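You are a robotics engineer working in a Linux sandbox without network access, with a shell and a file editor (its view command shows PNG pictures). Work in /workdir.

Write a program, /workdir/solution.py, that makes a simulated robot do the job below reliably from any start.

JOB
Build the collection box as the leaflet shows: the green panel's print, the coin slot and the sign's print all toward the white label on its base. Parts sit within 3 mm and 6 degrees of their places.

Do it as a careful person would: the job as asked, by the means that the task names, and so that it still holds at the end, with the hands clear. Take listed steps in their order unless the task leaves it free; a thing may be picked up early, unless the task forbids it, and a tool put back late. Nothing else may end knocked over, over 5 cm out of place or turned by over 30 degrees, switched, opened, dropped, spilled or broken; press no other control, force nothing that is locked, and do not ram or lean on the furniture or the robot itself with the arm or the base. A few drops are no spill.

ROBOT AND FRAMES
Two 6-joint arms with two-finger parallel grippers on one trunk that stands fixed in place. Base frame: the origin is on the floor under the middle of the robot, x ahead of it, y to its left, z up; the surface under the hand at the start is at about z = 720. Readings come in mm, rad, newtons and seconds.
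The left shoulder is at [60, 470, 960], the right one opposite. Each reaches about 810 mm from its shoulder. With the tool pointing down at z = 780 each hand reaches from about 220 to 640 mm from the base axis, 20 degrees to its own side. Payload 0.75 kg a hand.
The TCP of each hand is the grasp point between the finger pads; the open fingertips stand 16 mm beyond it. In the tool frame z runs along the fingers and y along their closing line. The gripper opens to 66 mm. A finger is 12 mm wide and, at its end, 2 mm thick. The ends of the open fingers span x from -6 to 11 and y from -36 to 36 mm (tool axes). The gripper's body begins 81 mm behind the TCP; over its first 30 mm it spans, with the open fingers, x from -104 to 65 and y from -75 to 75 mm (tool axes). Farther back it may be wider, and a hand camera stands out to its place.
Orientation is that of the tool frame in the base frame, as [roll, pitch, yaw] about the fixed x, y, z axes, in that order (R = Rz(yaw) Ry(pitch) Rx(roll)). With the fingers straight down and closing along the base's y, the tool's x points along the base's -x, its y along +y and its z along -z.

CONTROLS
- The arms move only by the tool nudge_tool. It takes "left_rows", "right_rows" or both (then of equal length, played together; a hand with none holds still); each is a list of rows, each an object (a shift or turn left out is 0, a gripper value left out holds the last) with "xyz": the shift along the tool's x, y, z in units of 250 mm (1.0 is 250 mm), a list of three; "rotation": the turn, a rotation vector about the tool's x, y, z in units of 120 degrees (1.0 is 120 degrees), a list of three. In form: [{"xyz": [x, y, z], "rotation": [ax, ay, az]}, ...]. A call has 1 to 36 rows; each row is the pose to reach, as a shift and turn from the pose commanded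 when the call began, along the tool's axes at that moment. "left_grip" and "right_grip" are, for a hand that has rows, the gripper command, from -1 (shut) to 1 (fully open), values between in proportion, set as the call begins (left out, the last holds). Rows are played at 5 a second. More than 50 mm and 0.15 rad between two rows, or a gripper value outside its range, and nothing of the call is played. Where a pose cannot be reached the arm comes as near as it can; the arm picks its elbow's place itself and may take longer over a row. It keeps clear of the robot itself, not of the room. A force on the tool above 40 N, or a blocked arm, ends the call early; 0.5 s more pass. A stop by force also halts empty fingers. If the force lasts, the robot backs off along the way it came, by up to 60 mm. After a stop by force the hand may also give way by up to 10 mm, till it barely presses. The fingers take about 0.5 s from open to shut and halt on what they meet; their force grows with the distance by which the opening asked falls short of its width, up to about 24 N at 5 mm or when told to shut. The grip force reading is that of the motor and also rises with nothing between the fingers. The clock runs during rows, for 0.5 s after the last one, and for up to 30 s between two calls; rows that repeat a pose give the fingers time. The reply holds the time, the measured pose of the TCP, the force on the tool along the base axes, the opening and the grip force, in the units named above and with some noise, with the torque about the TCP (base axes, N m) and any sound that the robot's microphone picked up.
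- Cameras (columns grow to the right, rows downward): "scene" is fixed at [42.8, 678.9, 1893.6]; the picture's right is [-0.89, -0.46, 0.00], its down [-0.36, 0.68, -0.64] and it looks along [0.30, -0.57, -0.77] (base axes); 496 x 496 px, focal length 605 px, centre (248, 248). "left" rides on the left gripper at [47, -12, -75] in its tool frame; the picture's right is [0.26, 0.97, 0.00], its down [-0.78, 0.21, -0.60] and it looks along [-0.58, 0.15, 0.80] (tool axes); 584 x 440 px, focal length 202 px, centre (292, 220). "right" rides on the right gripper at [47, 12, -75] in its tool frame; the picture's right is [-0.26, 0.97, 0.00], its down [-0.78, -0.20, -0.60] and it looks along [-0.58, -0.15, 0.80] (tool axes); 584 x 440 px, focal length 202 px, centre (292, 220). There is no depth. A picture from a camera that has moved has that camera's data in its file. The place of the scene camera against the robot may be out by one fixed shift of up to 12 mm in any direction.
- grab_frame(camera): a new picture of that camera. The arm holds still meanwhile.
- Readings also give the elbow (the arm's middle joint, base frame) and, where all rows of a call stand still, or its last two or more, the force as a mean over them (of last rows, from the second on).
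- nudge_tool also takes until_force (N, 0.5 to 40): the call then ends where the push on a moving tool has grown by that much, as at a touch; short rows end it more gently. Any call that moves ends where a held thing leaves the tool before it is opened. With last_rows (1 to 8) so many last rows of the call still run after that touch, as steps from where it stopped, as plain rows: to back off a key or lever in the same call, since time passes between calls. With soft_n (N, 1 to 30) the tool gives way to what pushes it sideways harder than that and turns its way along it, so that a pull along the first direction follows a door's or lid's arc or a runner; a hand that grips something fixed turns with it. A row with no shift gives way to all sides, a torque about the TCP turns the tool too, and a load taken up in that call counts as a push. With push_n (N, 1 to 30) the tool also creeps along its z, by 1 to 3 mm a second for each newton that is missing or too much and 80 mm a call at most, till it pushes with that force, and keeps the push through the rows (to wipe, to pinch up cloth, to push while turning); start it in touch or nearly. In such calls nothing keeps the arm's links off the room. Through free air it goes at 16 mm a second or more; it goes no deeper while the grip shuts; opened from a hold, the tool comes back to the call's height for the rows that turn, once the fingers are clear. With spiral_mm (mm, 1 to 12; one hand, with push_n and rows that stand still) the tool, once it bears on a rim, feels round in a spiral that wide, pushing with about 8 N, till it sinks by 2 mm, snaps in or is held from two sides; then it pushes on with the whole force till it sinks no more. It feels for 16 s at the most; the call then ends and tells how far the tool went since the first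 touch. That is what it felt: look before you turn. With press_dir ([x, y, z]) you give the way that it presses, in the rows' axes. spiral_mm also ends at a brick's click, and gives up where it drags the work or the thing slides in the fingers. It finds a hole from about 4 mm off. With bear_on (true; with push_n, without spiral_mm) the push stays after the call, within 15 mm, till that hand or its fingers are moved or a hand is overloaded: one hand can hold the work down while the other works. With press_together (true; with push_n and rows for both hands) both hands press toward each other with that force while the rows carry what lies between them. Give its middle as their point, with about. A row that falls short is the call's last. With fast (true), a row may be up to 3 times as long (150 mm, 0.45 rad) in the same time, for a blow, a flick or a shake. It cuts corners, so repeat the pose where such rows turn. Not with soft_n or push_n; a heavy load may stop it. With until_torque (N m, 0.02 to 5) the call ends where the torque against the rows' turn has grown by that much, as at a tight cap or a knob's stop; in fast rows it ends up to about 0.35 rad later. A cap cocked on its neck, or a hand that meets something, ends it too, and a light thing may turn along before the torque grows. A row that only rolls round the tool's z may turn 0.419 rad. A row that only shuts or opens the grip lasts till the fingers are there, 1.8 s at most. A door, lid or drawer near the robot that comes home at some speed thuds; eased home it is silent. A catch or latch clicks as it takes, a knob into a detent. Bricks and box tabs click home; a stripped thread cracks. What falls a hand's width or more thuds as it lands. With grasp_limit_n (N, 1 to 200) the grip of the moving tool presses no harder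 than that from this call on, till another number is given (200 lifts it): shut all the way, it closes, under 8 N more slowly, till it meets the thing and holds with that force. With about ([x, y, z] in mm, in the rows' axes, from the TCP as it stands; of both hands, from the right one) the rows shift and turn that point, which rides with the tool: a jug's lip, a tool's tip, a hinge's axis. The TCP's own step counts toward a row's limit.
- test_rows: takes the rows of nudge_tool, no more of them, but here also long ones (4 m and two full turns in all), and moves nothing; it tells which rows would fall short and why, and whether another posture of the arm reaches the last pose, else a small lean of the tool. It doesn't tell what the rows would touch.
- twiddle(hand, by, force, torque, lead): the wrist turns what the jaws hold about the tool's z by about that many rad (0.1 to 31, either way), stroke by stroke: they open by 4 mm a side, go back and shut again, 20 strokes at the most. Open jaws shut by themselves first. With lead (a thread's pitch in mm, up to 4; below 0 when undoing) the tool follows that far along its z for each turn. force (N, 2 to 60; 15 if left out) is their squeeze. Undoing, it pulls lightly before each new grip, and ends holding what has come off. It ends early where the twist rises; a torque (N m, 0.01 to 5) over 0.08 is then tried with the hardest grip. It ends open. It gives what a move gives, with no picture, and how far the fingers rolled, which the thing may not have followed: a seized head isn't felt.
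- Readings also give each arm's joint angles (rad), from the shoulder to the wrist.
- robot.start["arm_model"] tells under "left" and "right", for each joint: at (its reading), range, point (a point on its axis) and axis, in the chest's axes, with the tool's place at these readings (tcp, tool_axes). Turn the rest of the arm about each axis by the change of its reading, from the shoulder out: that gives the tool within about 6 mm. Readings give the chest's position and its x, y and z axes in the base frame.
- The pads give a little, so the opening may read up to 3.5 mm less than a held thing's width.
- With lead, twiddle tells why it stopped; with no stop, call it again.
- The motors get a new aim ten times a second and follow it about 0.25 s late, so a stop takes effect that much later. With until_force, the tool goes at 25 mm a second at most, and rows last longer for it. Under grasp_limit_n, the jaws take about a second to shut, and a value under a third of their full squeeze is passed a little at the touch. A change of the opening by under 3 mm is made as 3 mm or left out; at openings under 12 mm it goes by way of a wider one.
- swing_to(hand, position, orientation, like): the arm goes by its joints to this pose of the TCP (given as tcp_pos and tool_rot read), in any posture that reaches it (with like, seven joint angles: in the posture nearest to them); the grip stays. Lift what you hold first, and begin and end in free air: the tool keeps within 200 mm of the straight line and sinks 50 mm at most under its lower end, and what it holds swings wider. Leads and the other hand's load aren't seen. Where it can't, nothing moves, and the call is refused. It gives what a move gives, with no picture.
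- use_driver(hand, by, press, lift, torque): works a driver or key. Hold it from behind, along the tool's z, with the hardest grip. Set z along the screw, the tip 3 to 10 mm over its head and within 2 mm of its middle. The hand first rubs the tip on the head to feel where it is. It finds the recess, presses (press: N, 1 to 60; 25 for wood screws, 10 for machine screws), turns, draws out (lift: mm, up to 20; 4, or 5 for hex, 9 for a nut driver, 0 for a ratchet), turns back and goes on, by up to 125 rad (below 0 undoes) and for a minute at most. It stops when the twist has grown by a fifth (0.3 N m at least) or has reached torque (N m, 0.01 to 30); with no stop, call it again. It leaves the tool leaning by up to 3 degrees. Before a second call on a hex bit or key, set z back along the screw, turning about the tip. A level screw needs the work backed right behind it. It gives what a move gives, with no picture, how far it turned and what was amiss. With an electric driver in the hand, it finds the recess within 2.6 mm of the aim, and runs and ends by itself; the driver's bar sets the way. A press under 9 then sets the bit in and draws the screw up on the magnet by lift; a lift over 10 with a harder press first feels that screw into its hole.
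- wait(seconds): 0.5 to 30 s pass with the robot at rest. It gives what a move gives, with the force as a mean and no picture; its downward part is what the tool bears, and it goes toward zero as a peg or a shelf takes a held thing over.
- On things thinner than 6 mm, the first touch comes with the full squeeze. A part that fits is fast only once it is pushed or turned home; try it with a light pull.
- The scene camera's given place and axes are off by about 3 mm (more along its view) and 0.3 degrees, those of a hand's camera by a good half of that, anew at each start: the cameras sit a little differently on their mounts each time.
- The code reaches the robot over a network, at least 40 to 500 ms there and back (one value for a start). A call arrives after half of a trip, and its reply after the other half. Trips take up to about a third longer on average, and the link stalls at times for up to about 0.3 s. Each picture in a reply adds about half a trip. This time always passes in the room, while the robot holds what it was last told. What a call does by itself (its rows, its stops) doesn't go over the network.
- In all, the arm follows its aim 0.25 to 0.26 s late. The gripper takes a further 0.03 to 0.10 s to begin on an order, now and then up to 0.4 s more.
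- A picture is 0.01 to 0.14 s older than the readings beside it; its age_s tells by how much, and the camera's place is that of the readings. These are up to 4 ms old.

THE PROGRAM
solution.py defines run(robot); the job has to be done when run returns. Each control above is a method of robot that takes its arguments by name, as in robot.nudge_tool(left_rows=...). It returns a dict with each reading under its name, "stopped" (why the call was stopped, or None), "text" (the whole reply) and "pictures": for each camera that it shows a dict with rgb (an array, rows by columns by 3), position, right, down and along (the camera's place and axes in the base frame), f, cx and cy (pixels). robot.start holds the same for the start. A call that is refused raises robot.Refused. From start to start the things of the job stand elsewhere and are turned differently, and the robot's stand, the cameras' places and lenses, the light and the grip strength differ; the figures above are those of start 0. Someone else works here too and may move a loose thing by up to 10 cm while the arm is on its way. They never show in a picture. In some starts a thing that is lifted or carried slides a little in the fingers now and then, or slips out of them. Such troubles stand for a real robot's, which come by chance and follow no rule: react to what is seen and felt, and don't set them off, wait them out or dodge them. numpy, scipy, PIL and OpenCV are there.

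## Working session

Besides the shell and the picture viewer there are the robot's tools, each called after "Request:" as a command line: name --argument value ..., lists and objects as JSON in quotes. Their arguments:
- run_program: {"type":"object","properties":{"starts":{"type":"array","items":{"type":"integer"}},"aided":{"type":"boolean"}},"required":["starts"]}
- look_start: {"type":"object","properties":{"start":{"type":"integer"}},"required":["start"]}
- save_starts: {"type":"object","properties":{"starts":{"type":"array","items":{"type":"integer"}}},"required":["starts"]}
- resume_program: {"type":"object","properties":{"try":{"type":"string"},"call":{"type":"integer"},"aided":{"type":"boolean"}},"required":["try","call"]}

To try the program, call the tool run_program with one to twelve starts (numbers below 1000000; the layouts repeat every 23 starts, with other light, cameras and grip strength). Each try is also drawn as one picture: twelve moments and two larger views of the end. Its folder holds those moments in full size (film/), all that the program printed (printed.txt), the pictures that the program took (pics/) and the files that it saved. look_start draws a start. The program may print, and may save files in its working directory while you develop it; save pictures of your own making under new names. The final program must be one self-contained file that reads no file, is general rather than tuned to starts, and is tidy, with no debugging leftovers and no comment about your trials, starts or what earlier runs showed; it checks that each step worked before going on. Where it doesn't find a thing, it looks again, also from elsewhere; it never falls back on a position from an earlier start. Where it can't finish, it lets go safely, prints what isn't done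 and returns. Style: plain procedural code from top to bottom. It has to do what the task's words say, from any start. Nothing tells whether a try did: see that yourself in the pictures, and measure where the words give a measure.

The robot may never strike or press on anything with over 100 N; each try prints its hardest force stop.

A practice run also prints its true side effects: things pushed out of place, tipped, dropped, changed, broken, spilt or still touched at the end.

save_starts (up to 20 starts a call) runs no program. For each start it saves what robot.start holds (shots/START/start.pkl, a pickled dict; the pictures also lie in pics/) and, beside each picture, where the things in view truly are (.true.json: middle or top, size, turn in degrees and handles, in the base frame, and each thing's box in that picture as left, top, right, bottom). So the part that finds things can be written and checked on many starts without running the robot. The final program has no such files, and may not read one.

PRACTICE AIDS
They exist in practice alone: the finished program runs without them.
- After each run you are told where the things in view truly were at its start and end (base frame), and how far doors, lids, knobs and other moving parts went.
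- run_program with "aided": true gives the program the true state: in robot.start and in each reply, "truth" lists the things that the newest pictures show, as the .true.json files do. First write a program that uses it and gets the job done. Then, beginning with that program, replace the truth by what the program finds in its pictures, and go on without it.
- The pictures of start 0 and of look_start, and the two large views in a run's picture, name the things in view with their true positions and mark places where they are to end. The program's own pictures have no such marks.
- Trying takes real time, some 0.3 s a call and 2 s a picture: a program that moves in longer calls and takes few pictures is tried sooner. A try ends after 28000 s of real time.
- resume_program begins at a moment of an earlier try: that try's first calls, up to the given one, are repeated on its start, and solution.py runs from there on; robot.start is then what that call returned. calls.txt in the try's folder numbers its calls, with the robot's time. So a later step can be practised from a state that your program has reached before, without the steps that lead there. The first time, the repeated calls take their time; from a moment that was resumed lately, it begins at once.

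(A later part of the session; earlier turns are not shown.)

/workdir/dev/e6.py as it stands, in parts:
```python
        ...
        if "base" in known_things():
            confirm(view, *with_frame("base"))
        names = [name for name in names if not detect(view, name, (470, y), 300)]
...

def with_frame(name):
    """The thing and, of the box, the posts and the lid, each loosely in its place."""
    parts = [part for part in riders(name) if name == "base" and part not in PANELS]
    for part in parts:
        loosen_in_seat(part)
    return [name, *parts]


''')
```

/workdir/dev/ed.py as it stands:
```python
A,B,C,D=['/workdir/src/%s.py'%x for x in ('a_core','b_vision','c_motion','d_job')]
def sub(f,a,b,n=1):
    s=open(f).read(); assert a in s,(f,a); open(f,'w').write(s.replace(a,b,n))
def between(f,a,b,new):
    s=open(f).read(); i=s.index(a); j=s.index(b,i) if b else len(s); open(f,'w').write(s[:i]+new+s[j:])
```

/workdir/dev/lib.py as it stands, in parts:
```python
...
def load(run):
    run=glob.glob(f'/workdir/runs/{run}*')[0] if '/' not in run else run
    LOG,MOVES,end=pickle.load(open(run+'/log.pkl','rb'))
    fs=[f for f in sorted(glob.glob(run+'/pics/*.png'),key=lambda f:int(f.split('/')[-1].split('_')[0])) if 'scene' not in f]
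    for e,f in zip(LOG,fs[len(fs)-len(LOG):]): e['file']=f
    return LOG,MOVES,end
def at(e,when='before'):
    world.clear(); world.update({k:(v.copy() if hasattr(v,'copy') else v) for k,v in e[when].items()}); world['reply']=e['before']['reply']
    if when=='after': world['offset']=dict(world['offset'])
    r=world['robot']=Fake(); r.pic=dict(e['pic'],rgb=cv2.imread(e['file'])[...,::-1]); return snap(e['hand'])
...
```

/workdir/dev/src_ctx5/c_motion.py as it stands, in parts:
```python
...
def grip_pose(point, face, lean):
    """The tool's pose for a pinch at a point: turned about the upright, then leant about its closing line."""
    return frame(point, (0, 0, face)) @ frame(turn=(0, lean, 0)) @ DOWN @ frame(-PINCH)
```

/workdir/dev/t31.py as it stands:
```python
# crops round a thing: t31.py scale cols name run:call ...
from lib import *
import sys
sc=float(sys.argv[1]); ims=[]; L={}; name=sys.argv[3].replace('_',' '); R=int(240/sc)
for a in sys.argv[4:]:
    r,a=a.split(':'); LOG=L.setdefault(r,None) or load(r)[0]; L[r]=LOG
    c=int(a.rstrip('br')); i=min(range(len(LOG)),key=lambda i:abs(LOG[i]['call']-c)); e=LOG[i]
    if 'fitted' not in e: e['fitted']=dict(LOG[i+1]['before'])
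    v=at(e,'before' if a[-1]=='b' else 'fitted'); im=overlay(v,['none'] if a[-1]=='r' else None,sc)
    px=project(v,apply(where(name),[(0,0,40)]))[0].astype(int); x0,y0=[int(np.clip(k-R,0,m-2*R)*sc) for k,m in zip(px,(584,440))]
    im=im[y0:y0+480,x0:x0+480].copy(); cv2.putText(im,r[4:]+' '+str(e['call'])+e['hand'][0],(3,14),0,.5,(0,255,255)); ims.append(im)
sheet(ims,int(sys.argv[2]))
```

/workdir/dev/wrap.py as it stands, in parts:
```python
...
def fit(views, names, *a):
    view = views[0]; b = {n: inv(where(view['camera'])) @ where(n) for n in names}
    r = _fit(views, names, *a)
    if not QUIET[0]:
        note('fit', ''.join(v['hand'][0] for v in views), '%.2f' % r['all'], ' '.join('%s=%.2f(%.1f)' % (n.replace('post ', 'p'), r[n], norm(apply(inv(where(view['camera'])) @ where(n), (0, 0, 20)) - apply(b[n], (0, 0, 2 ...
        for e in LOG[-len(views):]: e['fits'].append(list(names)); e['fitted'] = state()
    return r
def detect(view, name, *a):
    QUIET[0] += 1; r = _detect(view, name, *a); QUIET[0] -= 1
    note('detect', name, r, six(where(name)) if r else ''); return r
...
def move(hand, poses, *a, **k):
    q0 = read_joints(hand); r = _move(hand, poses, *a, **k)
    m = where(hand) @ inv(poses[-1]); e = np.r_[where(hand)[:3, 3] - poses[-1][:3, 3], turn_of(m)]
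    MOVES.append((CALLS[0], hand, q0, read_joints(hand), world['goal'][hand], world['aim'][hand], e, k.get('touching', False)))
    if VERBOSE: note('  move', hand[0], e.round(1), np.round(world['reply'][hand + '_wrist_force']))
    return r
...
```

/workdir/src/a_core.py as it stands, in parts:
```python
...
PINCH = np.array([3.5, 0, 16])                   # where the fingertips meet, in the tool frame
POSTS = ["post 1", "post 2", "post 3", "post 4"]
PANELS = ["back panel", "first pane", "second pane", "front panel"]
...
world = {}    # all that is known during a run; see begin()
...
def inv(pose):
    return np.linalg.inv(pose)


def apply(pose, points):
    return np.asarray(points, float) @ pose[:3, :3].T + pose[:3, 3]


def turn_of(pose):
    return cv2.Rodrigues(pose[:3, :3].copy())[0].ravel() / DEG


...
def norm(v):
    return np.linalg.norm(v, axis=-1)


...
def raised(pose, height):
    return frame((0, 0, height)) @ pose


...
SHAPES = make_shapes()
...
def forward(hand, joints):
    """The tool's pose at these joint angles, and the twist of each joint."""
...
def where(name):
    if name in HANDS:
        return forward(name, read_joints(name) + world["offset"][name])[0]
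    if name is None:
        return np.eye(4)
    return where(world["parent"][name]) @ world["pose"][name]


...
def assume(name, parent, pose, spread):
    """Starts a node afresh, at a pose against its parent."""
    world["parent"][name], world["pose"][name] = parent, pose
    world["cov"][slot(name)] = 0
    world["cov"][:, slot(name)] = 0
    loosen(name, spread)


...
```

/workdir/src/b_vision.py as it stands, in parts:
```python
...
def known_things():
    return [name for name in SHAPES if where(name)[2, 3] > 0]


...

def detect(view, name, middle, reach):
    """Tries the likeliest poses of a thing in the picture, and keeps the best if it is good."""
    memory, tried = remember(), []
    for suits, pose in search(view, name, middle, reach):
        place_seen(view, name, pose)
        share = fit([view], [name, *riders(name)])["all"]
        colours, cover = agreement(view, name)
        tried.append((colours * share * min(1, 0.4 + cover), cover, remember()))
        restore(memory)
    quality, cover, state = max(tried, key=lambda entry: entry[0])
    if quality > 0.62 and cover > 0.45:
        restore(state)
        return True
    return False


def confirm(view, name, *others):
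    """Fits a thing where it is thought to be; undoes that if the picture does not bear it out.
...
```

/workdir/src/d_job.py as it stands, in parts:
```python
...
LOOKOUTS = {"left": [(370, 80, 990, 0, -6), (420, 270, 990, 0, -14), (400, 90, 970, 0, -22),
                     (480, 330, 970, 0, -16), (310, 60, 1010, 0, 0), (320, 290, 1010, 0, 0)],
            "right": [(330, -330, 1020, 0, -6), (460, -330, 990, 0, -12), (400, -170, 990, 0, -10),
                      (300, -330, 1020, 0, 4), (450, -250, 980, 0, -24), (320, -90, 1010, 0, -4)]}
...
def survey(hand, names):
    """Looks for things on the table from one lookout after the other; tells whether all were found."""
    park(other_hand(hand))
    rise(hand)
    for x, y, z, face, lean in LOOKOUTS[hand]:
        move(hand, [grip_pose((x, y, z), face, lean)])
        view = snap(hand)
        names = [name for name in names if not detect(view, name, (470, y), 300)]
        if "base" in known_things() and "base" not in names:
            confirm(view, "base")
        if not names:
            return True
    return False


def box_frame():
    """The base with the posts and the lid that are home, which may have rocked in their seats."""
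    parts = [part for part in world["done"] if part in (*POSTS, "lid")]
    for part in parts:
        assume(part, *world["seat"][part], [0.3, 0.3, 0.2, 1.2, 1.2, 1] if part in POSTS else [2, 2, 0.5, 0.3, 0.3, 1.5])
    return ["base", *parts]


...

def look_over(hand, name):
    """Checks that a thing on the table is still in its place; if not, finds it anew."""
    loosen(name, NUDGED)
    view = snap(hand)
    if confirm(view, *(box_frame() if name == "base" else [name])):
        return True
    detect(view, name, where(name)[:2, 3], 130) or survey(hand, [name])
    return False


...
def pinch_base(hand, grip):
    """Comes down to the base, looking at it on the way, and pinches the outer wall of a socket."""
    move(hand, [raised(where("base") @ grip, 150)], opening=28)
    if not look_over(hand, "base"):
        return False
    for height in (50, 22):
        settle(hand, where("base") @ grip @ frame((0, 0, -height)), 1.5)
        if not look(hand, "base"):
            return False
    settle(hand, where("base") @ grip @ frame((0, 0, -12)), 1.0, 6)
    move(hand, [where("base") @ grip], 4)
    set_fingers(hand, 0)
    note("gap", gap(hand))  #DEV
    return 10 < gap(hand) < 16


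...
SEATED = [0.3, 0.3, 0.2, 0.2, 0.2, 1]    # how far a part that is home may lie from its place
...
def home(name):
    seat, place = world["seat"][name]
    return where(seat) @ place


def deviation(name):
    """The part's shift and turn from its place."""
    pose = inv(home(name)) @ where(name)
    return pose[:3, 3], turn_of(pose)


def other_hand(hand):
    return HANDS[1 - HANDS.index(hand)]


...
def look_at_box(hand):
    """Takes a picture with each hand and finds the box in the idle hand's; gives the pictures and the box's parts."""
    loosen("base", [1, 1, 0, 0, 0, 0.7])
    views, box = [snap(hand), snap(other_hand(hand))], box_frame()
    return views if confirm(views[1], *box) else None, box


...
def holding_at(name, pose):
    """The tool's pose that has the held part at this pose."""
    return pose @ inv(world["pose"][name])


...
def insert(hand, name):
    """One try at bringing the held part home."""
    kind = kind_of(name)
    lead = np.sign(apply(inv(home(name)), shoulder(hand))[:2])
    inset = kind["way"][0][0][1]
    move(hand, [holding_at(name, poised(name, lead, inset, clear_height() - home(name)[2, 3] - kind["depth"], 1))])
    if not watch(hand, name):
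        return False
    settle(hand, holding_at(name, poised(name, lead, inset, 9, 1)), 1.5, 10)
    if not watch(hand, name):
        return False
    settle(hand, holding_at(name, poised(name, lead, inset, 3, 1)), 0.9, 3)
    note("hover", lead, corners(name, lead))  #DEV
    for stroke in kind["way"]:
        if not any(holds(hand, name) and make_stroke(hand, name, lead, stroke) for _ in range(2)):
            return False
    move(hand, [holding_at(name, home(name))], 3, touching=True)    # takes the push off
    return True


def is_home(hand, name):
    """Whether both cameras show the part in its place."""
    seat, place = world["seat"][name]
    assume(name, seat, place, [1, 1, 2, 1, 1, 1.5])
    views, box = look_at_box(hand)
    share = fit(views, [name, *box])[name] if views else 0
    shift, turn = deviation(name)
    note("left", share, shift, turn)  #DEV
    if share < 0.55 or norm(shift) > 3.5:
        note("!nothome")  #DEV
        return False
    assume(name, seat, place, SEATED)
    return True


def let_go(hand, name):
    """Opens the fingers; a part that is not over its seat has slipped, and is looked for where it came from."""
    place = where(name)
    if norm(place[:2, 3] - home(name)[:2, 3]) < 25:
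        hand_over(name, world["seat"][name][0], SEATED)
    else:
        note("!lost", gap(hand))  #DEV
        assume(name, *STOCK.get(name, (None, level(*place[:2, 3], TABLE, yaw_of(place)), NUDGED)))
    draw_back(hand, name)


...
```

```bash
cd /workdir/dev && cat a.txt b.txt | tr -d '[]|' | awk 'NF>13{d=sqrt(($5-$13)^2+($6-$14)^2); printf "%s:%s q=%s c=%s %s\n",$2,$3,$7,$12,(d<60?"ok":"WRONG")}' | paste - - - - - | tr '\t' ';'; grep -n -B14 -A3 nothome ../runs/019_start215/trace.txt | cut -c1-190; for s in 108 200 206 208 210 212 213 215; do grep " left " ../runs/019_start$s/trace.txt | tail -2 | cut -c1-120; done
```

```text
11:2 q=0.77 c=1. ok;11:4 q=0.67 c=1. ok;11:6 q=0.4 c=0.25 ok;12:2 q=0.74 c=1. ok;16:2 q=0.76 c=1. ok
22:2 q=0.25 c=0. ok;22:4 q=0.82 c=1. ok;22:6 q=0.29 c=1. WRONG;22:8 q=0.86 c=1. ok;4:2 q=0.85 c=1. ok
9:2 q=0.76 c=1. ok;101:2 q=0.73 c=1. ok;104:2 q=0.65 c=1. ok;104:4 q=0.92 c=0.71 ok;104:6 q=0.45 c=1. ok
108:2 q=0.49 c=0.5 WRONG;108:4 q=0.78 c=1. ok;108:6 q=0.65 c=1. ok;117:2 q=0.89 c=1. ok;200:2 q=0.51 c=0.46 WRONG
200:4 q=0.9 c=1. ok;201:2 q=0.38 c=0.88 WRONG;201:4 q=0.88 c=1. ok;202:2 q=0.73 c=1. ok;203:2 q=0.81 c=0.5 ok
205:2 q=0.75 c=0.96 ok;206:2 q=0.45 c=1. WRONG;206:4 q=0.88 c=1. ok;206:6 q=0.25 c=0. ok;206:8 q=0.86 c=1. ok
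206:10 q=0.38 c=1. WRONG;206:12 q=0.82 c=1. ok;101:2 q=0.73 c=1. ok;104:2 q=0.7 c=1. ok;104:4 q=0.92 c=0.75 ok
104:6 q=0.66 c=1. ok;108:2 q=0.5 c=0.5 WRONG;108:4 q=0.81 c=1. ok;108:6 q=0.67 c=1. ok;114:2 q=0.39 c=1. WRONG
114:4 q=0.88 c=1. ok;117:2 q=0.87 c=1. ok;122:2 q=0.4 c=0.5 WRONG;122:4 q=0.9 c=1. ok;122:6 q=0.85 c=0.75 ok
104:3 q=0.66 c=1. ok;104:5 q=0.9 c=0.88 ok;104:7 q=0.68 c=1. ok;104:9 q=0.22 c=0.96 WRONG;104:11 q=0.68 c=0.88 ok
104:13 q=0.67 c=1. ok;108:3 q=0.26 c=0.62 WRONG;108:5 q=0.73 c=1. ok;200:3 q=0.43 c=0.46 WRONG;200:5 q=0.87 c=1. ok
205:3 q=0.76 c=0.96 ok;205:5 q=0.74 c=1. ok;205:7 q=0.5 c=1. ok;205:9 q=0.81 c=0.67 ok;205:11 q=0.36 c=1. WRONG
205:13 q=0.84 c=1. ok;206:3 q=0.25 c=1. WRONG;206:5 q=0.82 c=1. ok;208:3 q=0.74 c=0.5 ok;208:5 q=0.81 c=1. ok
208:7 q=0.67 c=1. ok;210:3 q=0.62 c=0.5 WRONG;210:5 q=0.89 c=1. ok;212:3 q=0.34 c=1. WRONG;212:5 q=0.77 c=1. ok
213:3 q=0.85 c=1. ok;215:3 q=0.73 c=0.96 ok;215:5 q=0.8 c=1. ok;215:7 q=0.75 c=1. ok;215:9 q=0.85 c=1. ok
215:11 q=0.32 c=1. WRONG;215:13 q=0.87 c=1. ok;;;
469-445   694 fit r 0.48 front panel=0.48(1.2)
470-445   694 fit r 0.60 front panel=0.60(2.4)
471-445   694 fit r 0.35 front panel=0.35(0.7)
472-445   694 fit r 0.36 front panel=0.36(1.1)
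473-445   694 fit r 0.56 front panel=0.56(1.9)
474-445   694 fit r 0.51 front panel=0.51(1.3)
475-445   694 fit r 0.45 front panel=0.45(2.7)
476-445   694 fit rl 0.85 front panel=0.61(1.2) base=0.87(1.0) p1=0.52(1.0) p2=0.81(0.7) p3=0.82(1.0) p4=0.85(1.1)
477-445   694    stroke (2.5, 0, -100, 0) A[  2.3  -0.4 -99.8] B[  2.3  -0.3 -97.3] turn[-0.8  1.7 -0.1] base[358.9 -46.8 -93.1]
478-451   705 fit l 0.84 base=0.83(1.9) p1=0.62(1.8) p2=0.90(1.9) p3=0.65(1.8) p4=0.83(2.0)
479-451   705 fit l 0.84 base=0.83(1.6) p1=0.62(1.5) p2=0.90(1.6) p3=0.62(1.5) p4=0.83(1.6)
480-451   705 fit l 0.83 base=0.83(1.5) p1=0.60(1.4) p2=0.90(1.5) p3=0.61(1.4) p4=0.83(1.5)
481-451   705 fit rl 0.90 front panel=0.83(4.6) base=0.83(1.9) p1=0.65(2.1) p2=0.94(1.9) p3=0.88(1.7) p4=0.90(2.1)
482-451   705 left 0.83 [-0.    0.16 -4.11] [-0.31  0.27 -0.06]
483:451   705 !nothome
484-452   705 fit l 0.83 base=0.83(0.2) p1=0.67(0.3) p2=0.89(0.2) p3=0.53(0.2) p4=0.85(0.1)
485-452   705 fit l 0.83 base=0.83(0.7) p1=0.68(0.6) p2=0.89(0.8) p3=0.54(0.6) p4=0.85(0.8)
486-452   705 fit l 0.84 base=0.83(0.8) p1=0.75(0.9) p2=0.89(1.1) p3=0.54(0.7) p4=0.83(0.9)
433   751 left 0.92 [0.37 1.01 1.03] [ 0.58  0.14 -0.15]
481   830 left 0.91 [-0.05 -0.37 -0.51] [ 0.19 -0.34 -1.37]
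416   594 left 0.91 [-0.97  0.44  0.56] [ 0.55 -0.06 -0.13]
462   659 left 0.87 [-0.19  0.55 -1.21] [ 0.91 -0.65 -0.28]
439   818 left 0.94 [-0.7   0.43  1.05] [ 0.08 -0.33 -0.1 ]
487   897 left 0.92 [ 0.12  0.37 -0.22] [ 0.84 -0.27 -0.18]
510   738 left 0.93 [ 0.19 -0.63  1.8 ] [-0.29  0.16 -0.24]
564   807 left 0.86 [ 0.01  0.92 -0.23] [ 0.53  0.25 -0.27]
397   658 left 0.91 [-0.46 -0.07  0.88] [ 0.11 -0.08 -0.49]
441   727 left 0.94 [-0.5   1.31 -1.76] [-1.97 -0.4  -0.59]
426   824 left 0.93 [-1.23 -0.55  0.23] [ 0.3   0.2  -0.44]
470   901 left 0.72 [-0.15  0.91 -2.45] [-2.45 -0.71 -0.46]
420   641 left 0.95 [-0.09  0.24  0.85] [ 0.19 -0.25 -0.31]
458   694 left 0.89 [ 0.08  0.12 -1.47] [-2.34 -0.21 -0.14]
544   837 left 0.93 [-0.46  0.29  0.53] [ 0.02 -0.01  0.  ]
591   902 left 0.84 [ 0.43  0.74 -1.28] [ 1.38 -0.09 -0.25]
```

```bash
cd /workdir/dev && cat > t38.py <<'EOF'
# the sign's end: tilt at the last stroke, tool misses after it, truth
from lib import *
import sys
def things(e):
    t=e['truth']; return t['things'] if isinstance(t,dict) else t
for run in sorted(sum([glob.glob('/workdir/runs/%s*'%g) for g in sys.argv[1:]],[])):
    LOG,M,end=load(run); L=[l for l in open(run+'/trace.txt')]
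    st=[l for l in L if 'stroke (2.5, 0, -13' in l]
    if not st: continue
    c=int(st[-1].split()[0]); print(run.split('/')[-1],st[-1].strip()[30:110])
    e=[e for e in LOG if e['call']==c][0]; world.clear(); world.update(e['fitted']); H=home('sign'); G=world['pose']['sign']
    print('   pinch in seat', apply(inv(H)@where('left'),PINCH).round(1), 'truth tilt',[x['tilt'] for x in things(e) if x['name']=='egg-shaped sign'], '-> end', [x['tilt'] for x in things(LOG[-1]) if x['name']=='egg-shaped sign'])
    for m in M:
        if c<m[0]<=c+3: print('   ',m[0],apply(inv(H)@forward('left',m[3]+world['offset']['left'])[0],PINCH).round(1),turn_of(inv(H)@forward('left',m[3]+world['offset']['left'])[0]@G).round(1))
EOF
OMP_NUM_THREADS=1 python3 t38.py 018 019; python3 t31.py 2 3 front_panel 019_start215:444 019_start215:445 019_start215:445r 019_start215:450 019_start215:451 019_start215:451r
```

```text
018_start101 13, 0) A[ -2.4   0.2 -12.7] B[ -2.4   0.4 -13.2] turn[0.  0.8 0.2] base[359.5 -5
   pinch in seat [-1.3  0.4 67.5] truth tilt [3] -> end [1]
    545 [-0.   0.9 68.1] [0.4 0.3 0.1]
    546 [-0.8 -0.3 65.1] [0.2 0.4 0. ]
    547 [-19.7  -0.2 108.3] [ 0.1  0.7 -0.1]
018_start117 13, 0) A[  0.2   0.5 -14.9] B[  0.2   0.5 -14.3] turn[ 0.1 -0.9  0. ] base[348.4
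   pinch in seat [-0.9  0.3 66.6] truth tilt [1] -> end [0]
    539 [-0.7  1.  68.8] [-0.1 -0.2  0.2]
    540 [-1.3  1.3 68.5] [-0.1 -0.   0.3]
    541 [-18.    0.3 113.7] [ 0.1 -0.3  0.4]
018_start201 13, 0) A[ -1.9   1.1 -14.3] B[ -1.9   0.9 -14.1] turn[ 0.3 -0.4 -0.3] base[351.2
   pinch in seat [-2.4  0.5 78.4] truth tilt [3] -> end [0]
    522 [-1.7  1.4 78. ] [ 0.1  0.2 -0.2]
    523 [-1.8  1.4 78.8] [ 0.   0.3 -0. ]
    524 [-24.    1.4 118.9] [-0.3  0.7 -0.1]
018_start202 13, 0) A[  0.3   0.5 -14.1] B[  0.3   0.6 -13.5] turn[ 0.1 -0.9  0.2] base[360. 
   pinch in seat [ 0.3  0.4 67.1] truth tilt [1] -> end [1]
    870 [ 1.3  1.3 70.9] [ 0.1 -0.3  0.3]
    871 [ 1.6  2.3 73.9] [ 0.3 -0.4  0.4]
    872 [-15.    2.8 116.6] [ 0.2 -0.3  0.6]
018_start203 13, 0) A[ -0.6   1.  -14.6] B[ -0.6   0.8 -14.2] turn[ 0.4 -0.6 -0.3] base[360. 
   pinch in seat [ 1.1  0.4 73.5] truth tilt [1] -> end [0]
    504 [ 1.6  0.8 73.8] [ 0.1 -0.1 -0.2]
    505 [ 1.5  0.7 73.8] [-0.  0.  0.]
    506 [-11.    1.  116.7] [-0.   0.3 -0.1]
019_start108 13, 0) A[ -1.5  -0.7 -14.3] B[ -1.5  -0.9 -14.2] turn[ 0.  -0.1 -0.2] base[358.8
   pinch in seat [-1.  -0.9 67.5] truth tilt [1] -> end [0]
    476 [-0.1  0.9 70.2] [ 0.4  0.2 -0.4]
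    477 [ 1.9  1.7 71.1] [ 0.6 -0.4 -0.3]
    478 [-20.7  -0.9 111.5] [ 0.6  0.5 -0.6]
019_start200 13, 0) A[ -1.3   0.7 -14.1] B[ -1.3   0.9 -13.9] turn[ 0.1 -0.3  0.3] base[352.4
   pinch in seat [-0.7  0.6 67.5] truth tilt [1] -> end [0]
    457 [-1.8  1.2 70.3] [-0.1  0.1 -0.2]
    458 [-0.5  0.2 70.6] [-0.3 -0.3 -0.4]
    459 [-26.8   1.5 110.3] [-0.2 -0.2 -0.4]
019_start206 13, 0) A[ -0.8   0.6 -14.3] B[ -0.8   0.8 -14.9] turn[-0.   1.   0.4] base[357.1
   pinch in seat [ 1.2  0.7 71.3] truth tilt [1] -> end [0]
    482 [ 2.2 -0.2 70.9] [-0.1  0.  -0. ]
    483 [ 2.   0.3 71.1] [-0.1 -0.2 -0.1]
    484 [-19.1   1.5 111.6] [-0.7  0.2 -0.2]
019_start208 13, 0) A[ -2.2   0.2 -12.7] B[ -2.2   0.3 -12.4] turn[-0.  -0.6  0. ] base[358.3
   pinch in seat [-3.8  0.2 67.6] truth tilt [3] -> end [0]
    559 [-2.2  1.  68.6] [-0.   0.1 -0.3]
    560 [-0.4  1.9 71.5] [ 0.1 -0.1 -0.4]
    561 [-16.4   1.6 114. ] [-0.1  0.2 -0.3]
019_start210 13, 0) A[  0.5   0.7 -14.8] B[  0.5   0.8 -14.1] turn[ 0.3 -1.   0.1] base[352.2
   pinch in seat [-0.9  0.4 66.8] truth tilt [1] -> end [4]
    436 [-1.  -0.4 67.1] [-0.2 -0.3 -0. ]
    437 [-1.5 -0.3 66.9] [-0.3 -0.1  0.2]
    438 [-18.2  -1.  109.5] [-0.6  0.  -0.1]
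019_start212 13, 0) A[  0.4   0.8 -16.1] B[  0.4   1.1 -15.5] turn[ 0.5 -0.9  0.4] base[350.4
   pinch in seat [-0.3  0.3 65.5] truth tilt [1] -> end [4]
    465 [-1.3  0.1 66.2] [-0.2  0.   0.2]
    466 [-1.7  0.6 63.9] [0.1 0.2 0.4]
    467 [-14.1   0.3 109.5] [-0.6  0.5  0.6]
019_start213 13, 0) A[  1.3   0.5 -14.9] B[  1.3   0.4 -13.9] turn[-0.1 -1.6 -0.1] base[363. 
   pinch in seat [ 1.   0.7 65.2] truth tilt [2] -> end [4]
    453 [ 1.2  1.5 65.5] [-0.1  0.  -0. ]
    454 [ 1.5  1.7 64.8] [-0.3  0.2 -0. ]
    455 [ -9.3   2.4 107.1] [-0.4  0.5 -0.2]
019_start215 13, 0) A[  2.3   0.6 -14.9] B[  2.3   0.7 -14. ] turn[ 0.1 -1.5  0.1] base[363.7
   pinch in seat [ 0.8  0.6 64.8] truth tilt [2] -> end [0]
    586 [ 0.5  0.2 68.1] [ 0.  -0.2  0.1]
    587 [ 0.2  0.6 68. ] [ 0.1 -0.1  0.2]
    588 [-15.4   1.6 112.3] [-0.2  0.1  0.3]
```

View /workdir/dev/m.png

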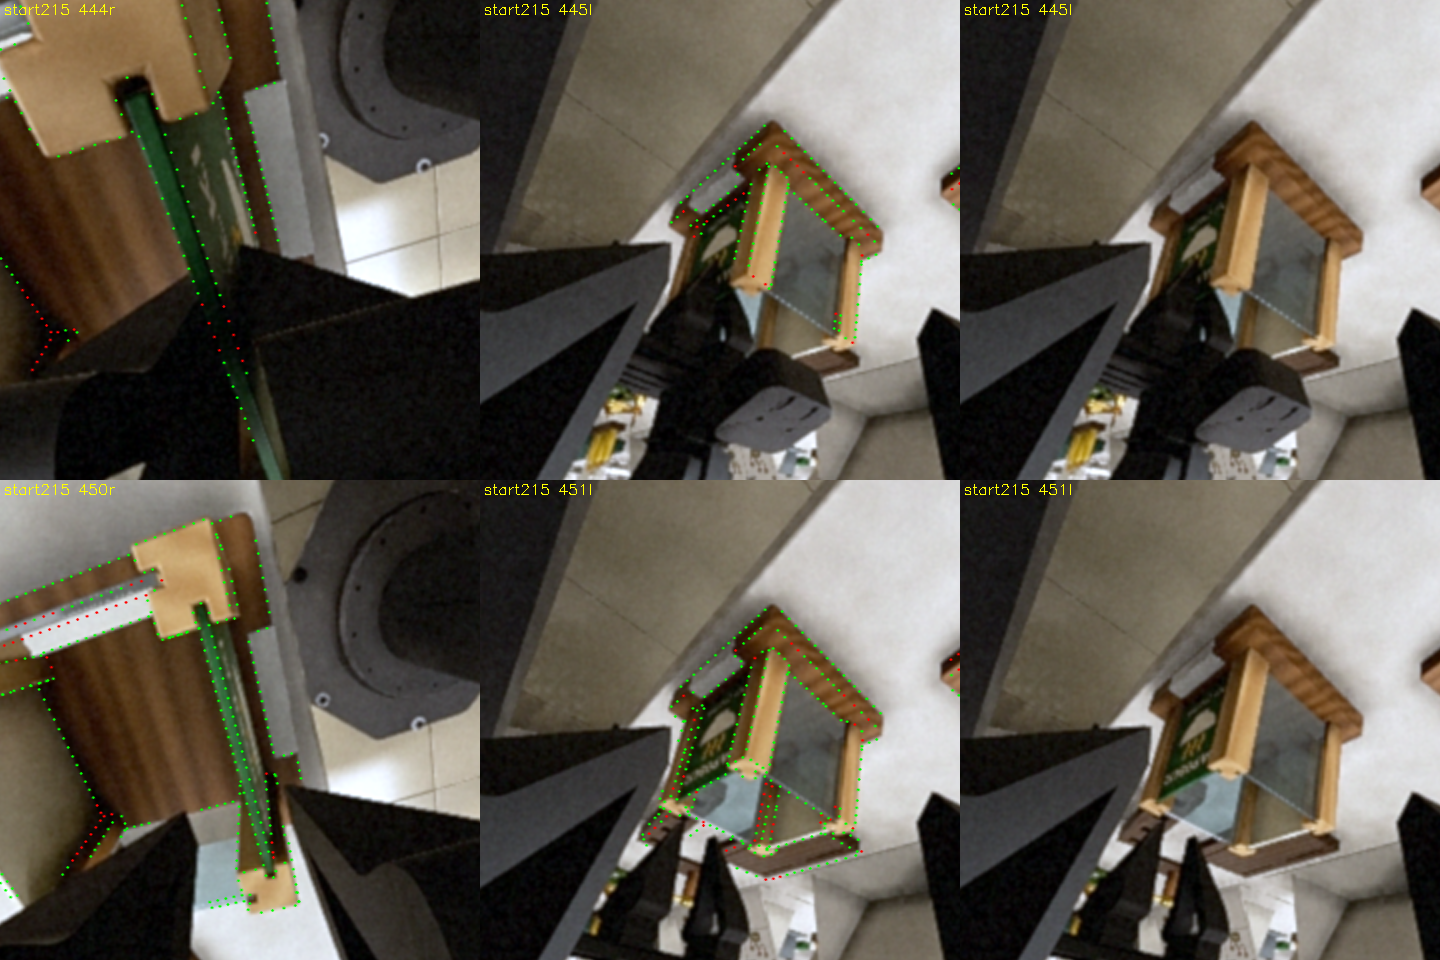

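```bash
cd /workdir/dev && grep -n "deviation" ../src/*.py wrap.py; python3 - <<'EOF'
from ed import *
between(D,'def deviation','def other_hand','''def deviation(name):
    """How far the part's middle lies from its place."""
    middle = (0, 0, SHAPES[name]["edges"][..., 2].max() / 2)
    return apply(inv(home(name)) @ where(name), middle) - middle


''')
between(D,'def is_home','def let_go','''def is_home(hand, name):
    """Whether both cameras show the part in its place."""
    seat, place = world["seat"][name]
    assume(name, seat, place, [0.7, 0.7, 2, 2 if name == "sign" else 1, 1, 1.5])
    views, box = look_at_box(hand)
    share = fit(views, [name, *box])[name] if views else 0
    miss = deviation(name)
    note("left", share, miss)  #DEV
    if share < 0.55 or norm(miss[:2]) > 2 or miss[2] > 3:
        note("!nothome")  #DEV
        return False
    assume(name, seat, place, SEATED)
    return True


''')
sub(D,'''    move(hand, [holding_at(name, home(name))], 3, touching=True)    # takes the push off
''','''    # The push is taken off.  The sign, which could tip in its slot, is let go hanging free in it.
    move(hand, [holding_at(name, raised(home(name), 2 if name == "sign" else 0))], 3, touching=True)
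''')
sub(B,'def detect(view, name, middle, reach):','def detect(view, name, middle, reach, need):')
sub(B,'keeps the best if it is good.','keeps the best if it is as good as needed.')
sub(B,'quality > 0.62 and','quality > need and')
between(D,'    for x, y, z, face, lean in LOOKOUTS[hand]:','def box_frame','''    for need in (0.7, 0.56):    # a doubtful find is taken only in the second round
        for x, y, z, face, lean in LOOKOUTS[hand]:
            move(hand, [grip_pose((x, y, z), face, lean)])
            view = snap(hand)
            names = [name for name in names if not detect(view, name, (470, y), 300, need)]
            if "base" in known_things() and "base" not in names:
                confirm(view, *box_frame())
            if not names:
                return True
    return False


''')
sub(D,'where(name)[:2, 3], 130)','where(name)[:2, 3], 130, 0.62)')
EOF
cat > t39.py <<'EOF'
# replays is_home on logged pictures
from lib import *
import sys
_snap=snap
def things(e):
    t=e['truth']; return t['things'] if isinstance(t,dict) else t
for run in sorted(sum([glob.glob('/workdir/runs/%s*'%g) for g in sys.argv[1:]],[])):
    LOG=load(run)[0]; out=[]
    for l in open(run+'/trace.txt'):
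        w=l.split()
        if len(w)>3 and w[2]=='left':
            i=[k for k,e in enumerate(LOG) if e['call']==int(w[0])][0]; a,b=LOG[i-1],LOG[i]
            snap=_snap; V={a['hand']:at(a),b['hand']:at(b)}; snap=lambda h:V[h]
            name=a['fits'][-1][0] if a['fits'] else b['fits'][-1][0]
            order=[*POSTS,*PANELS,'lid','sign']; world['done']=order[:order.index(name)]
            note=lambda *x: out.append('%s %.2f %s'%(name[:2]+name[-1],x[1],x[2].round(1))) if x[0]=='left' else out.append('NOT')
            is_home(a['hand'],name)
    print(run[-9:],' '.join(out).replace('[ ','[').replace('  ',' ').replace('  ',' '))
EOF
export OMP_NUM_THREADS=1; python3 t39.py 018 > a.txt & python3 t39.py 019 > b.txt; wait; cat a.txt b.txt
```

```text
../src/d_job.py:246:def deviation(name):
../src/d_job.py:460:    shift, turn = deviation(name)
_start101 
_start104 
_start108 
_start117 
_start200 
_start201 
_start202 
_start203 
_start205 
_start206 
_start104 
_start108 
_start200 
_start205 
_start206 
_start208 
_start210 
_start212 
_start213 
_start215 
```

```bash
cd /workdir/dev && grep -m3 " left " ../runs/019_start108/trace.txt; grep -n "note(" ../src/d_job.py | head -20; grep -n "def note" *.py
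```

```text
 90   157 left 0.82 [-0.33  0.1   0.49] [ 0.07  0.49 -0.2 ]
133   226 left 0.89 [ 0.11 -1.06  0.89] [-0.42 -0.26 -1.38]
173   298 left 0.87 [-0.8  -0.47  0.63] [ 0.27  0.14 -0.09]
92:    note("grooves", np.array(depths))  #DEV
104:    note("print", name, printed, len(face))  #DEV
162:    note("gap", gap(hand))  #DEV
181:        note("drag", hand, six(goal), six(grip))  #DEV
298:    note(name, "grip", six(grip) if grip is not None else None, grip is not None and [round(float(room(hand, p @ grip)), 2) for p in poses])  #DEV
323:    note("gap", gap(hand))  #DEV
332:        note("in hand", six(grip @ world["pose"][name]))  #DEV
400:    if not seen: note("!unseen", gap(hand))  #DEV
429:    note("   stroke", stroke[-1], corners(name, lead))  #DEV
447:    note("hover", lead, corners(name, lead))  #DEV
463:    note("left", share, miss)  #DEV
465:        note("!nothome")  #DEV
477:        note("!lost", gap(hand))  #DEV
lib.py:36:def note(*a): pass
t16.py:5:def note(*a): pass
t20.py:3:def note(*a): pass
wrap.py:11:def note(*a):
```

```bash
cd /workdir/dev && sed -i 's/^import sys/import sys, lib/; s/snap=_snap; V=\(.*\); snap=lambda/lib.snap=_snap; V=\1; lib.snap=lambda/; s/  note=lambda/  lib.note=lambda/' t39.py; export OMP_NUM_THREADS=1; python3 t39.py 018 > a.txt & python3 t39.py 019 > b.txt; wait; cat a.txt b.txt
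```

```text
_start101 po1 0.91 [-0.1 0.2 0.4] po2 0.95 [0.2 -0.4 0.5] po3 0.90 [-0.7 -0.4 0.5] po4 0.87 [-0.3 -0.4 0. ] bal 0.78 [0.1 0.2 2. ] fie 0.87 [0.5 -0.6 0.8] see 0.87 [-0.2 0.1 1.5] frl 0.83 [0.1 -0.1 -3. ] lid 0.95 [-0.4 0.3 0.3] sin 0.87 [0.6 1.2 -0.1]
_start104 
_start108 po1 0.82 [0.2 -0.2 0.7] po2 0.87 [-0.7 -0.5 1.4] po3 0.83 [0.2 -0.5 0.3] po4 0.84 [0.1 0.2 -0.4] bal 0.83 [0.1 -0.4 -3. ] fie 0.89 [-0.8 -0.3 0.7] see 0.74 [-0.2 -0.5 0.3] frl 0.84 [0.1 -0.2 1. ]
_start117 po1 0.90 [0. -0. 0.7] po2 0.93 [-0.1 -0.3 0.6] po3 0.87 [-0.4 -0.3 0.4] po4 0.81 [-0.1 -0.4 -0.4] bal 0.89 [0.2 -0.4 1.1] fie 0.88 [-0.5 -1. 0.2] see 0.86 [-0.3 -0.7 0.1] frl 0.77 [-0. -0.3 -2.7] lid 0.94 [-0.4 0.3 0.2] sin 0.89 [-0.1 -0.3 -1.3]
_start200 po1 0.83 [-0.1 -0.2 1.3] po2 0.85 [-0.4 -0.7 1.2] po3 0.87 [-0.1 -0.1 0.6] po4 0.93 [-0.3 -0.2 -0.5] bal 0.77 [-0. 0.3 2.3] fie 0.87 [0.2 0.1 1.2] see 0.81 [0. -0.5 1.1] frl 0.86 [0.2 -0.3 -0. ]
_start201 po1 0.90 [-0.4 0.2 1.5] po2 0.91 [-0.1 -0.3 -0.4] po3 0.86 [-0.4 -0.7 0.9] po4 0.90 [-0.4 -0.4 0.8] bal 0.77 [1.5 -0.2 2. ] fie 0.84 [-0. 0.4 1.6] see 0.84 [-0.4 -0.4 0.1] frl 0.76 [-0.1 0.2 1.3] lid 0.94 [-0.2 0.3 0.1] sin 0.88 [0.1 -0.9 -1.8]
_start202 po1 0.89 [0.1 -0.1 0.7] po2 0.89 [-0. -0.1 0.8] po3 0.89 [-0.3 -0.5 0.8] po4 0.90 [-0.2 -0.3 -0.3] bal 0.88 [0.1 0.1 0.8] fie 0.89 [0.1 -0.7 1.1] see 0.85 [-0.3 -0.2 1.4] frl 0.83 [0.2 -0.7 -3.5] lid 0.95 [0.1 1. 0.6] sin 0.92 [-0.3 0.7 -0.8]
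_start203 po1 0.92 [-0.4 -0.2 0.5] po2 0.93 [0.3 -0.1 -0.8] po3 0.89 [-0.6 -0.8 1. ] po4 0.93 [-0.6 -0.4 0.2] bal 0.71 [-0. 0.2 1.9] fie 0.86 [-0.3 -0.2 0.9] see 0.85 [-0. -0.6 1.2] frl 0.80 [-0. -0. 2.2] lid 0.92 [-0.5 0.2 0.4] sin 0.88 [-0.5 -0.9 -1.8]
_start205 po1 0.86 [-0.4 -0.1 0.8] po2 0.86 [0.3 -0.3 0.5] po3 0.86 [-0.5 -0.5 -0.1] po4 0.84 [-0.4 -0.4 0.3] bal 0.86 [0.8 0.4 2.5] fie 0.88 [0. 0. 1.] see 0.83 [-0.4 -0.4 -0.5] frl 0.79 [0.3 -0.2 -3.3]
_start206 
_start104 
_start108 po1 0.82 [0.2 0. 0.5] po2 0.88 [-0.2 -0.6 0.9] po3 0.87 [-0.6 -0.6 0.6] po4 0.90 [-0.8 -0.6 -0.1] bal 0.83 [0.1 -1. -3. ] fie 0.83 [0.6 -0.1 -1.4] see 0.78 [-0.1 -0. -0. ] frl 0.88 [0. -0.3 1.3] lid 0.92 [0.5 0.4 1.2] sin 0.91 [-0.4 -0.5 -0.5]
_start200 po1 0.92 [-0.3 -0. 1. ] po2 0.86 [-0.2 -0.7 1. ] po3 0.86 [-0.2 -0.7 1.2] po4 0.86 [-0.3 -0.6 -0.8] bal 0.77 [-0.1 -0.4 2. ] fie 0.86 [0.3 -0.2 1.2] see 0.81 [-0.1 -0.2 0.3] frl 0.85 [0.1 -0.2 1.1] lid 0.91 [-0.7 0. 0.8] sin 0.91 [-0.7 -0.3 -1.2]
_start205 
_start206 po1 0.87 [0. -0. 0.5] po2 0.90 [0.3 -0.1 -0.1] po3 0.86 [-0.7 -0.6 0.7] po4 0.94 [-0.4 -0.3 0.4] bal 0.89 [0.2 0.1 1.5] fie 0.86 [-0.1 0.1 1.2] see 0.87 [-0.4 -0.1 1.7] frl 0.83 [0.1 -0.1 -3.4] lid 0.94 [-0.7 0.3 1.1] sin 0.92 [-0.1 -0.4 -0.1]
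_start208 po1 0.91 [-0.1 0.4 0.1] po2 0.83 [-0.4 -0.4 0.9] po3 0.88 [-0.1 -0.1 0.7] po4 0.89 [0.1 -0.7 0.2] bal 0.76 [-0. 0.1 2.3] fie 0.89 [-0.1 -0.1 0.1] see 0.82 [0.2 0. -1.9] frl 0.82 [0. 0.4 1.6] lid 0.92 [0.2 -0.4 1.8] sin 0.86 [0.3 0.4 -0.2]
_start210 po1 0.85 [-0.4 0. 0.7] po2 0.96 [-0. -0. -0.1] po3 0.89 [-0.4 -0. 0.7] po4 0.93 [-0.2 -0.2 0.2] bal 0.77 [0.1 -0. 1.8] fie 0.85 [-0.3 0.1 0.6] see 0.83 [-0.2 -0.5 1.4] frl 0.81 [0.3 -0.5 -2.8] lid 0.92 [-0.4 -0.1 0.9] sin 0.94 [-0.7 3. -1.7] NOT
_start212 po1 0.89 [-0.5 0.1 1.1] po2 0.93 [0.4 -0.3 -1. ] po3 0.86 [-0.5 0. 0.9] po4 0.92 [-0.2 -0.7 0.8] bal 0.74 [0.1 -0.2 2.3] fie 0.88 [-0.2 -0.8 0.4] see 0.80 [0.1 -0.5 -0.3] frl 0.83 [0.2 -0. -3.1] lid 0.94 [-0.8 -0.7 0.4] sin 0.71 [-0.8 3.2 -2.5] NOT
_start213 po1 0.86 [-0.1 0.1 0.1] po2 0.94 [-0.1 0. -1.1] po3 0.91 [-0.6 -0.2 0.5] po4 0.90 [-0.5 -0.2 0.6] bal 0.80 [0.2 0.1 1.6] fie 0.86 [-0.3 -1. 0.7] see 0.87 [-0.6 -0.3 0.4] frl 0.82 [0.3 -0.4 -2.8] lid 0.95 [-0.1 0.1 0.9] sin 0.93 [-0.2 2.3 -1.5] NOT
_start215 po1 0.83 [-0.4 0.1 1.2] po2 0.91 [0.1 -0.1 -0.4] po3 0.92 [-0.7 -0.6 0.5] po4 0.89 [-0.6 0.1 -0.1] bal 0.85 [0.1 -0. 1.9] fie 0.86 [-0. -0.2 0.6] see 0.86 [-0.1 -0.1 1.3] frl 0.83 [0.2 0.4 -4.1] frl 0.77 [-0. -0.2 -1.2] lid 0.93 [-0.3 0.2 0.6] sin 0.83 [0.3 -0.5 -1.3]
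```

```bash
cd /workdir/dev && python3 - <<'EOF'
from ed import *
sub(D,'norm(miss[:2]) > 2 or miss[2] > 3:','norm(miss[:2]) > 1.8 or miss[2] > 3.5:')
between(D,'def box_frame','def look_over','''def with_frame(name):
    """The thing and, for the base, the posts and the lid that are home, which may have rocked in their seats."""
    parts = [part for part in world["done"] if name == "base" and part not in PANELS]
    for part in parts:
        assume(part, *world["seat"][part], [0.3, 0.3, 0.2, 1.2, 1.2, 1] if part in POSTS else [2, 2, 0.5, 0.3, 0.3, 1.5])
    return [name, *parts]


def look(hand, holder, name):
    return confirm(snap(hand), *dict.fromkeys([*with_frame(holder), name]))


''')
sub(D,'*(box_frame() if name == "base" else [name])','*with_frame(name)')
sub(D,'box_frame()','with_frame("base")',5)
sub(D,'look(hand, "base")','look(hand, "base", "base")')
EOF
sed -i 's/look(hand, "base", "base")/confirm(snap(hand), "base")/' ../src/d_job.py
for s in 208 215 206; do echo $s; awk '/post 4 grip/{p=1} /back panel grip/{p=0} p' ../runs/019_start$s/trace.txt | grep -E "grip|hover|stroke|in hand|!" | cut -c1-170; done
```

```text
208
190   264 post 4 grip [  1.   0.  66.   0. 180.   0.] [0.46, 0.84, 0.61, 0.73]
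201   278 in hand [-0.71 -0.13  1.01  0.07 -0.06 -0.03]
215   296 hover [-1. -1.] A[0.  2.8 2.1] B[-0.1  2.7  4.4] turn[ 7.  -6.6 -0. ] base[361.4 -47.4 -73.9]
218   301    stroke (2.5, -3, -4.5, 0.7) A[-0.9 -1.3 -1.8] B[-1.  -1.3 -0. ] turn[ 5.9 -5.1  0.2] base[361.3 -47.2 -73.9]
221   306    stroke (2.5, -3, -4.5, 0.7) A[-0.1 -0.9 -2.6] B[-0.2 -1.1 -0.7] turn[ 5.6 -5.4 -0.1] base[361.4 -47.3 -73.9]
233   324 hover [-1. -1.] A[2.5 2.6 2.8] B[2.4 2.4 5.3] turn[ 7.  -7.1 -0.1] base[361.5 -47.1 -73.9]
236   328    stroke (2.5, -3, -4.5, 0.7) A[-0.3 -1.5 -2. ] B[-0.4 -1.6 -0.1] turn[ 5.7 -5.5 -0. ] base[361.6 -47.  -73.9]
239   333    stroke (2.5, -3, -4.5, 0.7) A[-1.6 -2.8 -1.3] B[-1.6 -2.8  0.4] turn[ 5.  -4.9  0.1] base[361.4 -46.9 -74. ]
253   354 hover [-1. -1.] A[1.4 2.6 2.5] B[1.3 2.5 4.8] turn[ 6.9 -6.6  0.1] base[361.9 -46.8 -74. ]
256   358    stroke (2.5, -3, -4.5, 0.7) A[-1.5 -1.5 -2.1] B[-1.6 -1.6 -0.3] turn[ 5.2 -5.3 -0.2] base[362.  -46.9 -74. ]
259   363    stroke (2.5, -3, -4.5, 0.7) A[-1.3 -1.3 -2.2] B[-1.4 -1.5 -0.2] turn[ 5.4 -5.6 -0.2] base[362.1 -46.8 -74.1]
269   376 hover [-1. -1.] A[2.4 2.6 3.8] B[2.3 2.4 6.3] turn[ 7.2 -7.   0. ] base[361.8 -46.8 -74. ]
272   381    stroke (2.5, -3, -4.5, 0.7) A[-1.4 -1.3 -1.9] B[-1.4 -1.5 -0.2] turn[ 5.4 -5.  -0.2] base[361.9 -46.7 -73.9]
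275   386    stroke (2.5, -3, -4.5, 0.7) A[-1.  0. -5.] B[-1.1 -0.  -3.3] turn[ 5.1 -5.   0.1] base[361.4 -47.7 -74.1]
278   391    stroke (3.5, 0, -16, 0) A[ -1.4  -0.3 -16.5] B[ -1.4  -0.2 -16.6] turn[-0.1  0.2  0.1] base[361.4 -48.5 -74.3]
215
170   290 post 4 grip [  1.   0.  66.   0. 180.   0.] [0.5, 0.87, 0.62, 0.71]
183   306 in hand [ 0.76  0.38  0.68  0.59 -0.13  0.08]
195   324 hover [-1. -1.] A[1.5 2.5 2.8] B[1.3 2.4 5.3] turn[ 6.9 -7.1  0. ] base[363.8 -44.  -93.2]
198   328    stroke (2.5, -3, -4.5, 0.7) A[-1.8 -1.5 -1.4] B[-1.9 -1.6  0.4] turn[ 5.1 -5.  -0.1] base[363.8 -43.8 -93.1]
201   333    stroke (2.5, -3, -4.5, 0.7) A[-1.5 -1.4 -1.4] B[-1.6 -1.6  0.5] turn[ 5.3 -5.5 -0.2] base[363.8 -43.8 -93.1]
214   350 hover [-1. -1.] A[2.7 3.  3.4] B[2.5 2.8 5.8] turn[ 7.2 -7.  -0.2] base[364.2 -43.5 -93.1]
217   354    stroke (2.5, -3, -4.5, 0.7) A[-1.7 -1.1 -1.8] B[-1.8 -1.3 -0. ] turn[ 5.3 -5.1 -0.1] base[363.8 -43.3 -92.9]
220   360    stroke (2.5, -3, -4.5, 0.7) A[-1.4 -1.4 -1.6] B[-1.5 -1.5  0.3] turn[ 5.1 -5.5  0.2] base[362.9 -41.8 -92.8]
236   383 hover [-1. -1.] A[2.1 1.9 3. ] B[2.  1.8 5.5] turn[ 6.5 -7.1  0.1] base[365.  -42.7 -92.9]
239   387    stroke (2.5, -3, -4.5, 0.7) A[-0.8 -0.4 -2.5] B[-0.9 -0.6 -0.6] turn[ 5.3 -5.3 -0.2] base[365.2 -42.4 -92.9]
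242   392    stroke (2.5, -3, -4.5, 0.7) A[-0.7 -0.4 -2.6] B[-0.8 -0.5 -0.7] turn[ 5.5 -5.4 -0.1] base[365.3 -42.3 -92.9]
254   408 hover [-1. -1.] A[2.8 2.9 3.5] B[2.6 2.7 5.9] turn[ 7.1 -7.   0. ] base[365.3 -42.  -92.8]
257   412    stroke (2.5, -3, -4.5, 0.7) A[-1.1 -1.1 -1.7] B[-1.2 -1.2  0.1] turn[ 5.3 -5.2  0.1] base[365.4 -41.5 -92.6]
260   418    stroke (2.5, -3, -4.5, 0.7) A[ 0.1  0.4 -5.7] B[-0.   0.3 -3.5] turn[ 5.4 -6.2 -0. ] base[364.3 -43.2 -92.5]
263   423    stroke (3.5, 0, -16, 0) A[ -0.   -0.  -16.8] B[ -0.    0.  -16.7] turn[ 0.1 -0.5  0.2] base[364.2 -43.9 -92.6]
206
164   321 post 4 grip [  1.   0.  66.   0. 180.   0.] [0.51, 0.87, 0.61, 0.73]
177   340 in hand [ 0.63 -1.5   1.39 -1.48 -0.06  0.16]
188   362 hover [-1. -1.] A[3.  2.4 2.7] B[2.9 2.3 5.2] turn[ 7.2 -7.3  0.2] base[360.2 -50.7 -92.1]
191   366    stroke (2.5, -3, -4.5, 0.7) A[-1.6 -1.2 -2. ] B[-1.7 -1.4 -0.3] turn[ 5.8 -4.9 -0.2] base[360.  -50.5 -92. ]
194   373    stroke (2.5, -3, -4.5, 0.7) A[-3.3 -2.8 -1.1] B[-3.4 -2.9  0.6] turn[ 5.1 -4.9 -0. ] base[360.  -50.5 -91.9]
208   397 hover [-1. -1.] A[1.6 2.8 2.9] B[1.5 2.7 5.3] turn[ 6.9 -7.   0.1] base[359.9 -50.4 -92. ]
211   402    stroke (2.5, -3, -4.5, 0.7) A[-0.8  0.1 -3.3] B[-0.8 -0.1 -1.5] turn[ 5.7 -5.1 -0.2] base[359.9 -50.4 -91.9]
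214   408    stroke (3.5, 0, -16, 0) A[ -0.3   0.2 -16.8] B[ -0.3   0.4 -16.9] turn[0.5 0.1 0.5] base[360.  -50.5 -92.1]
```

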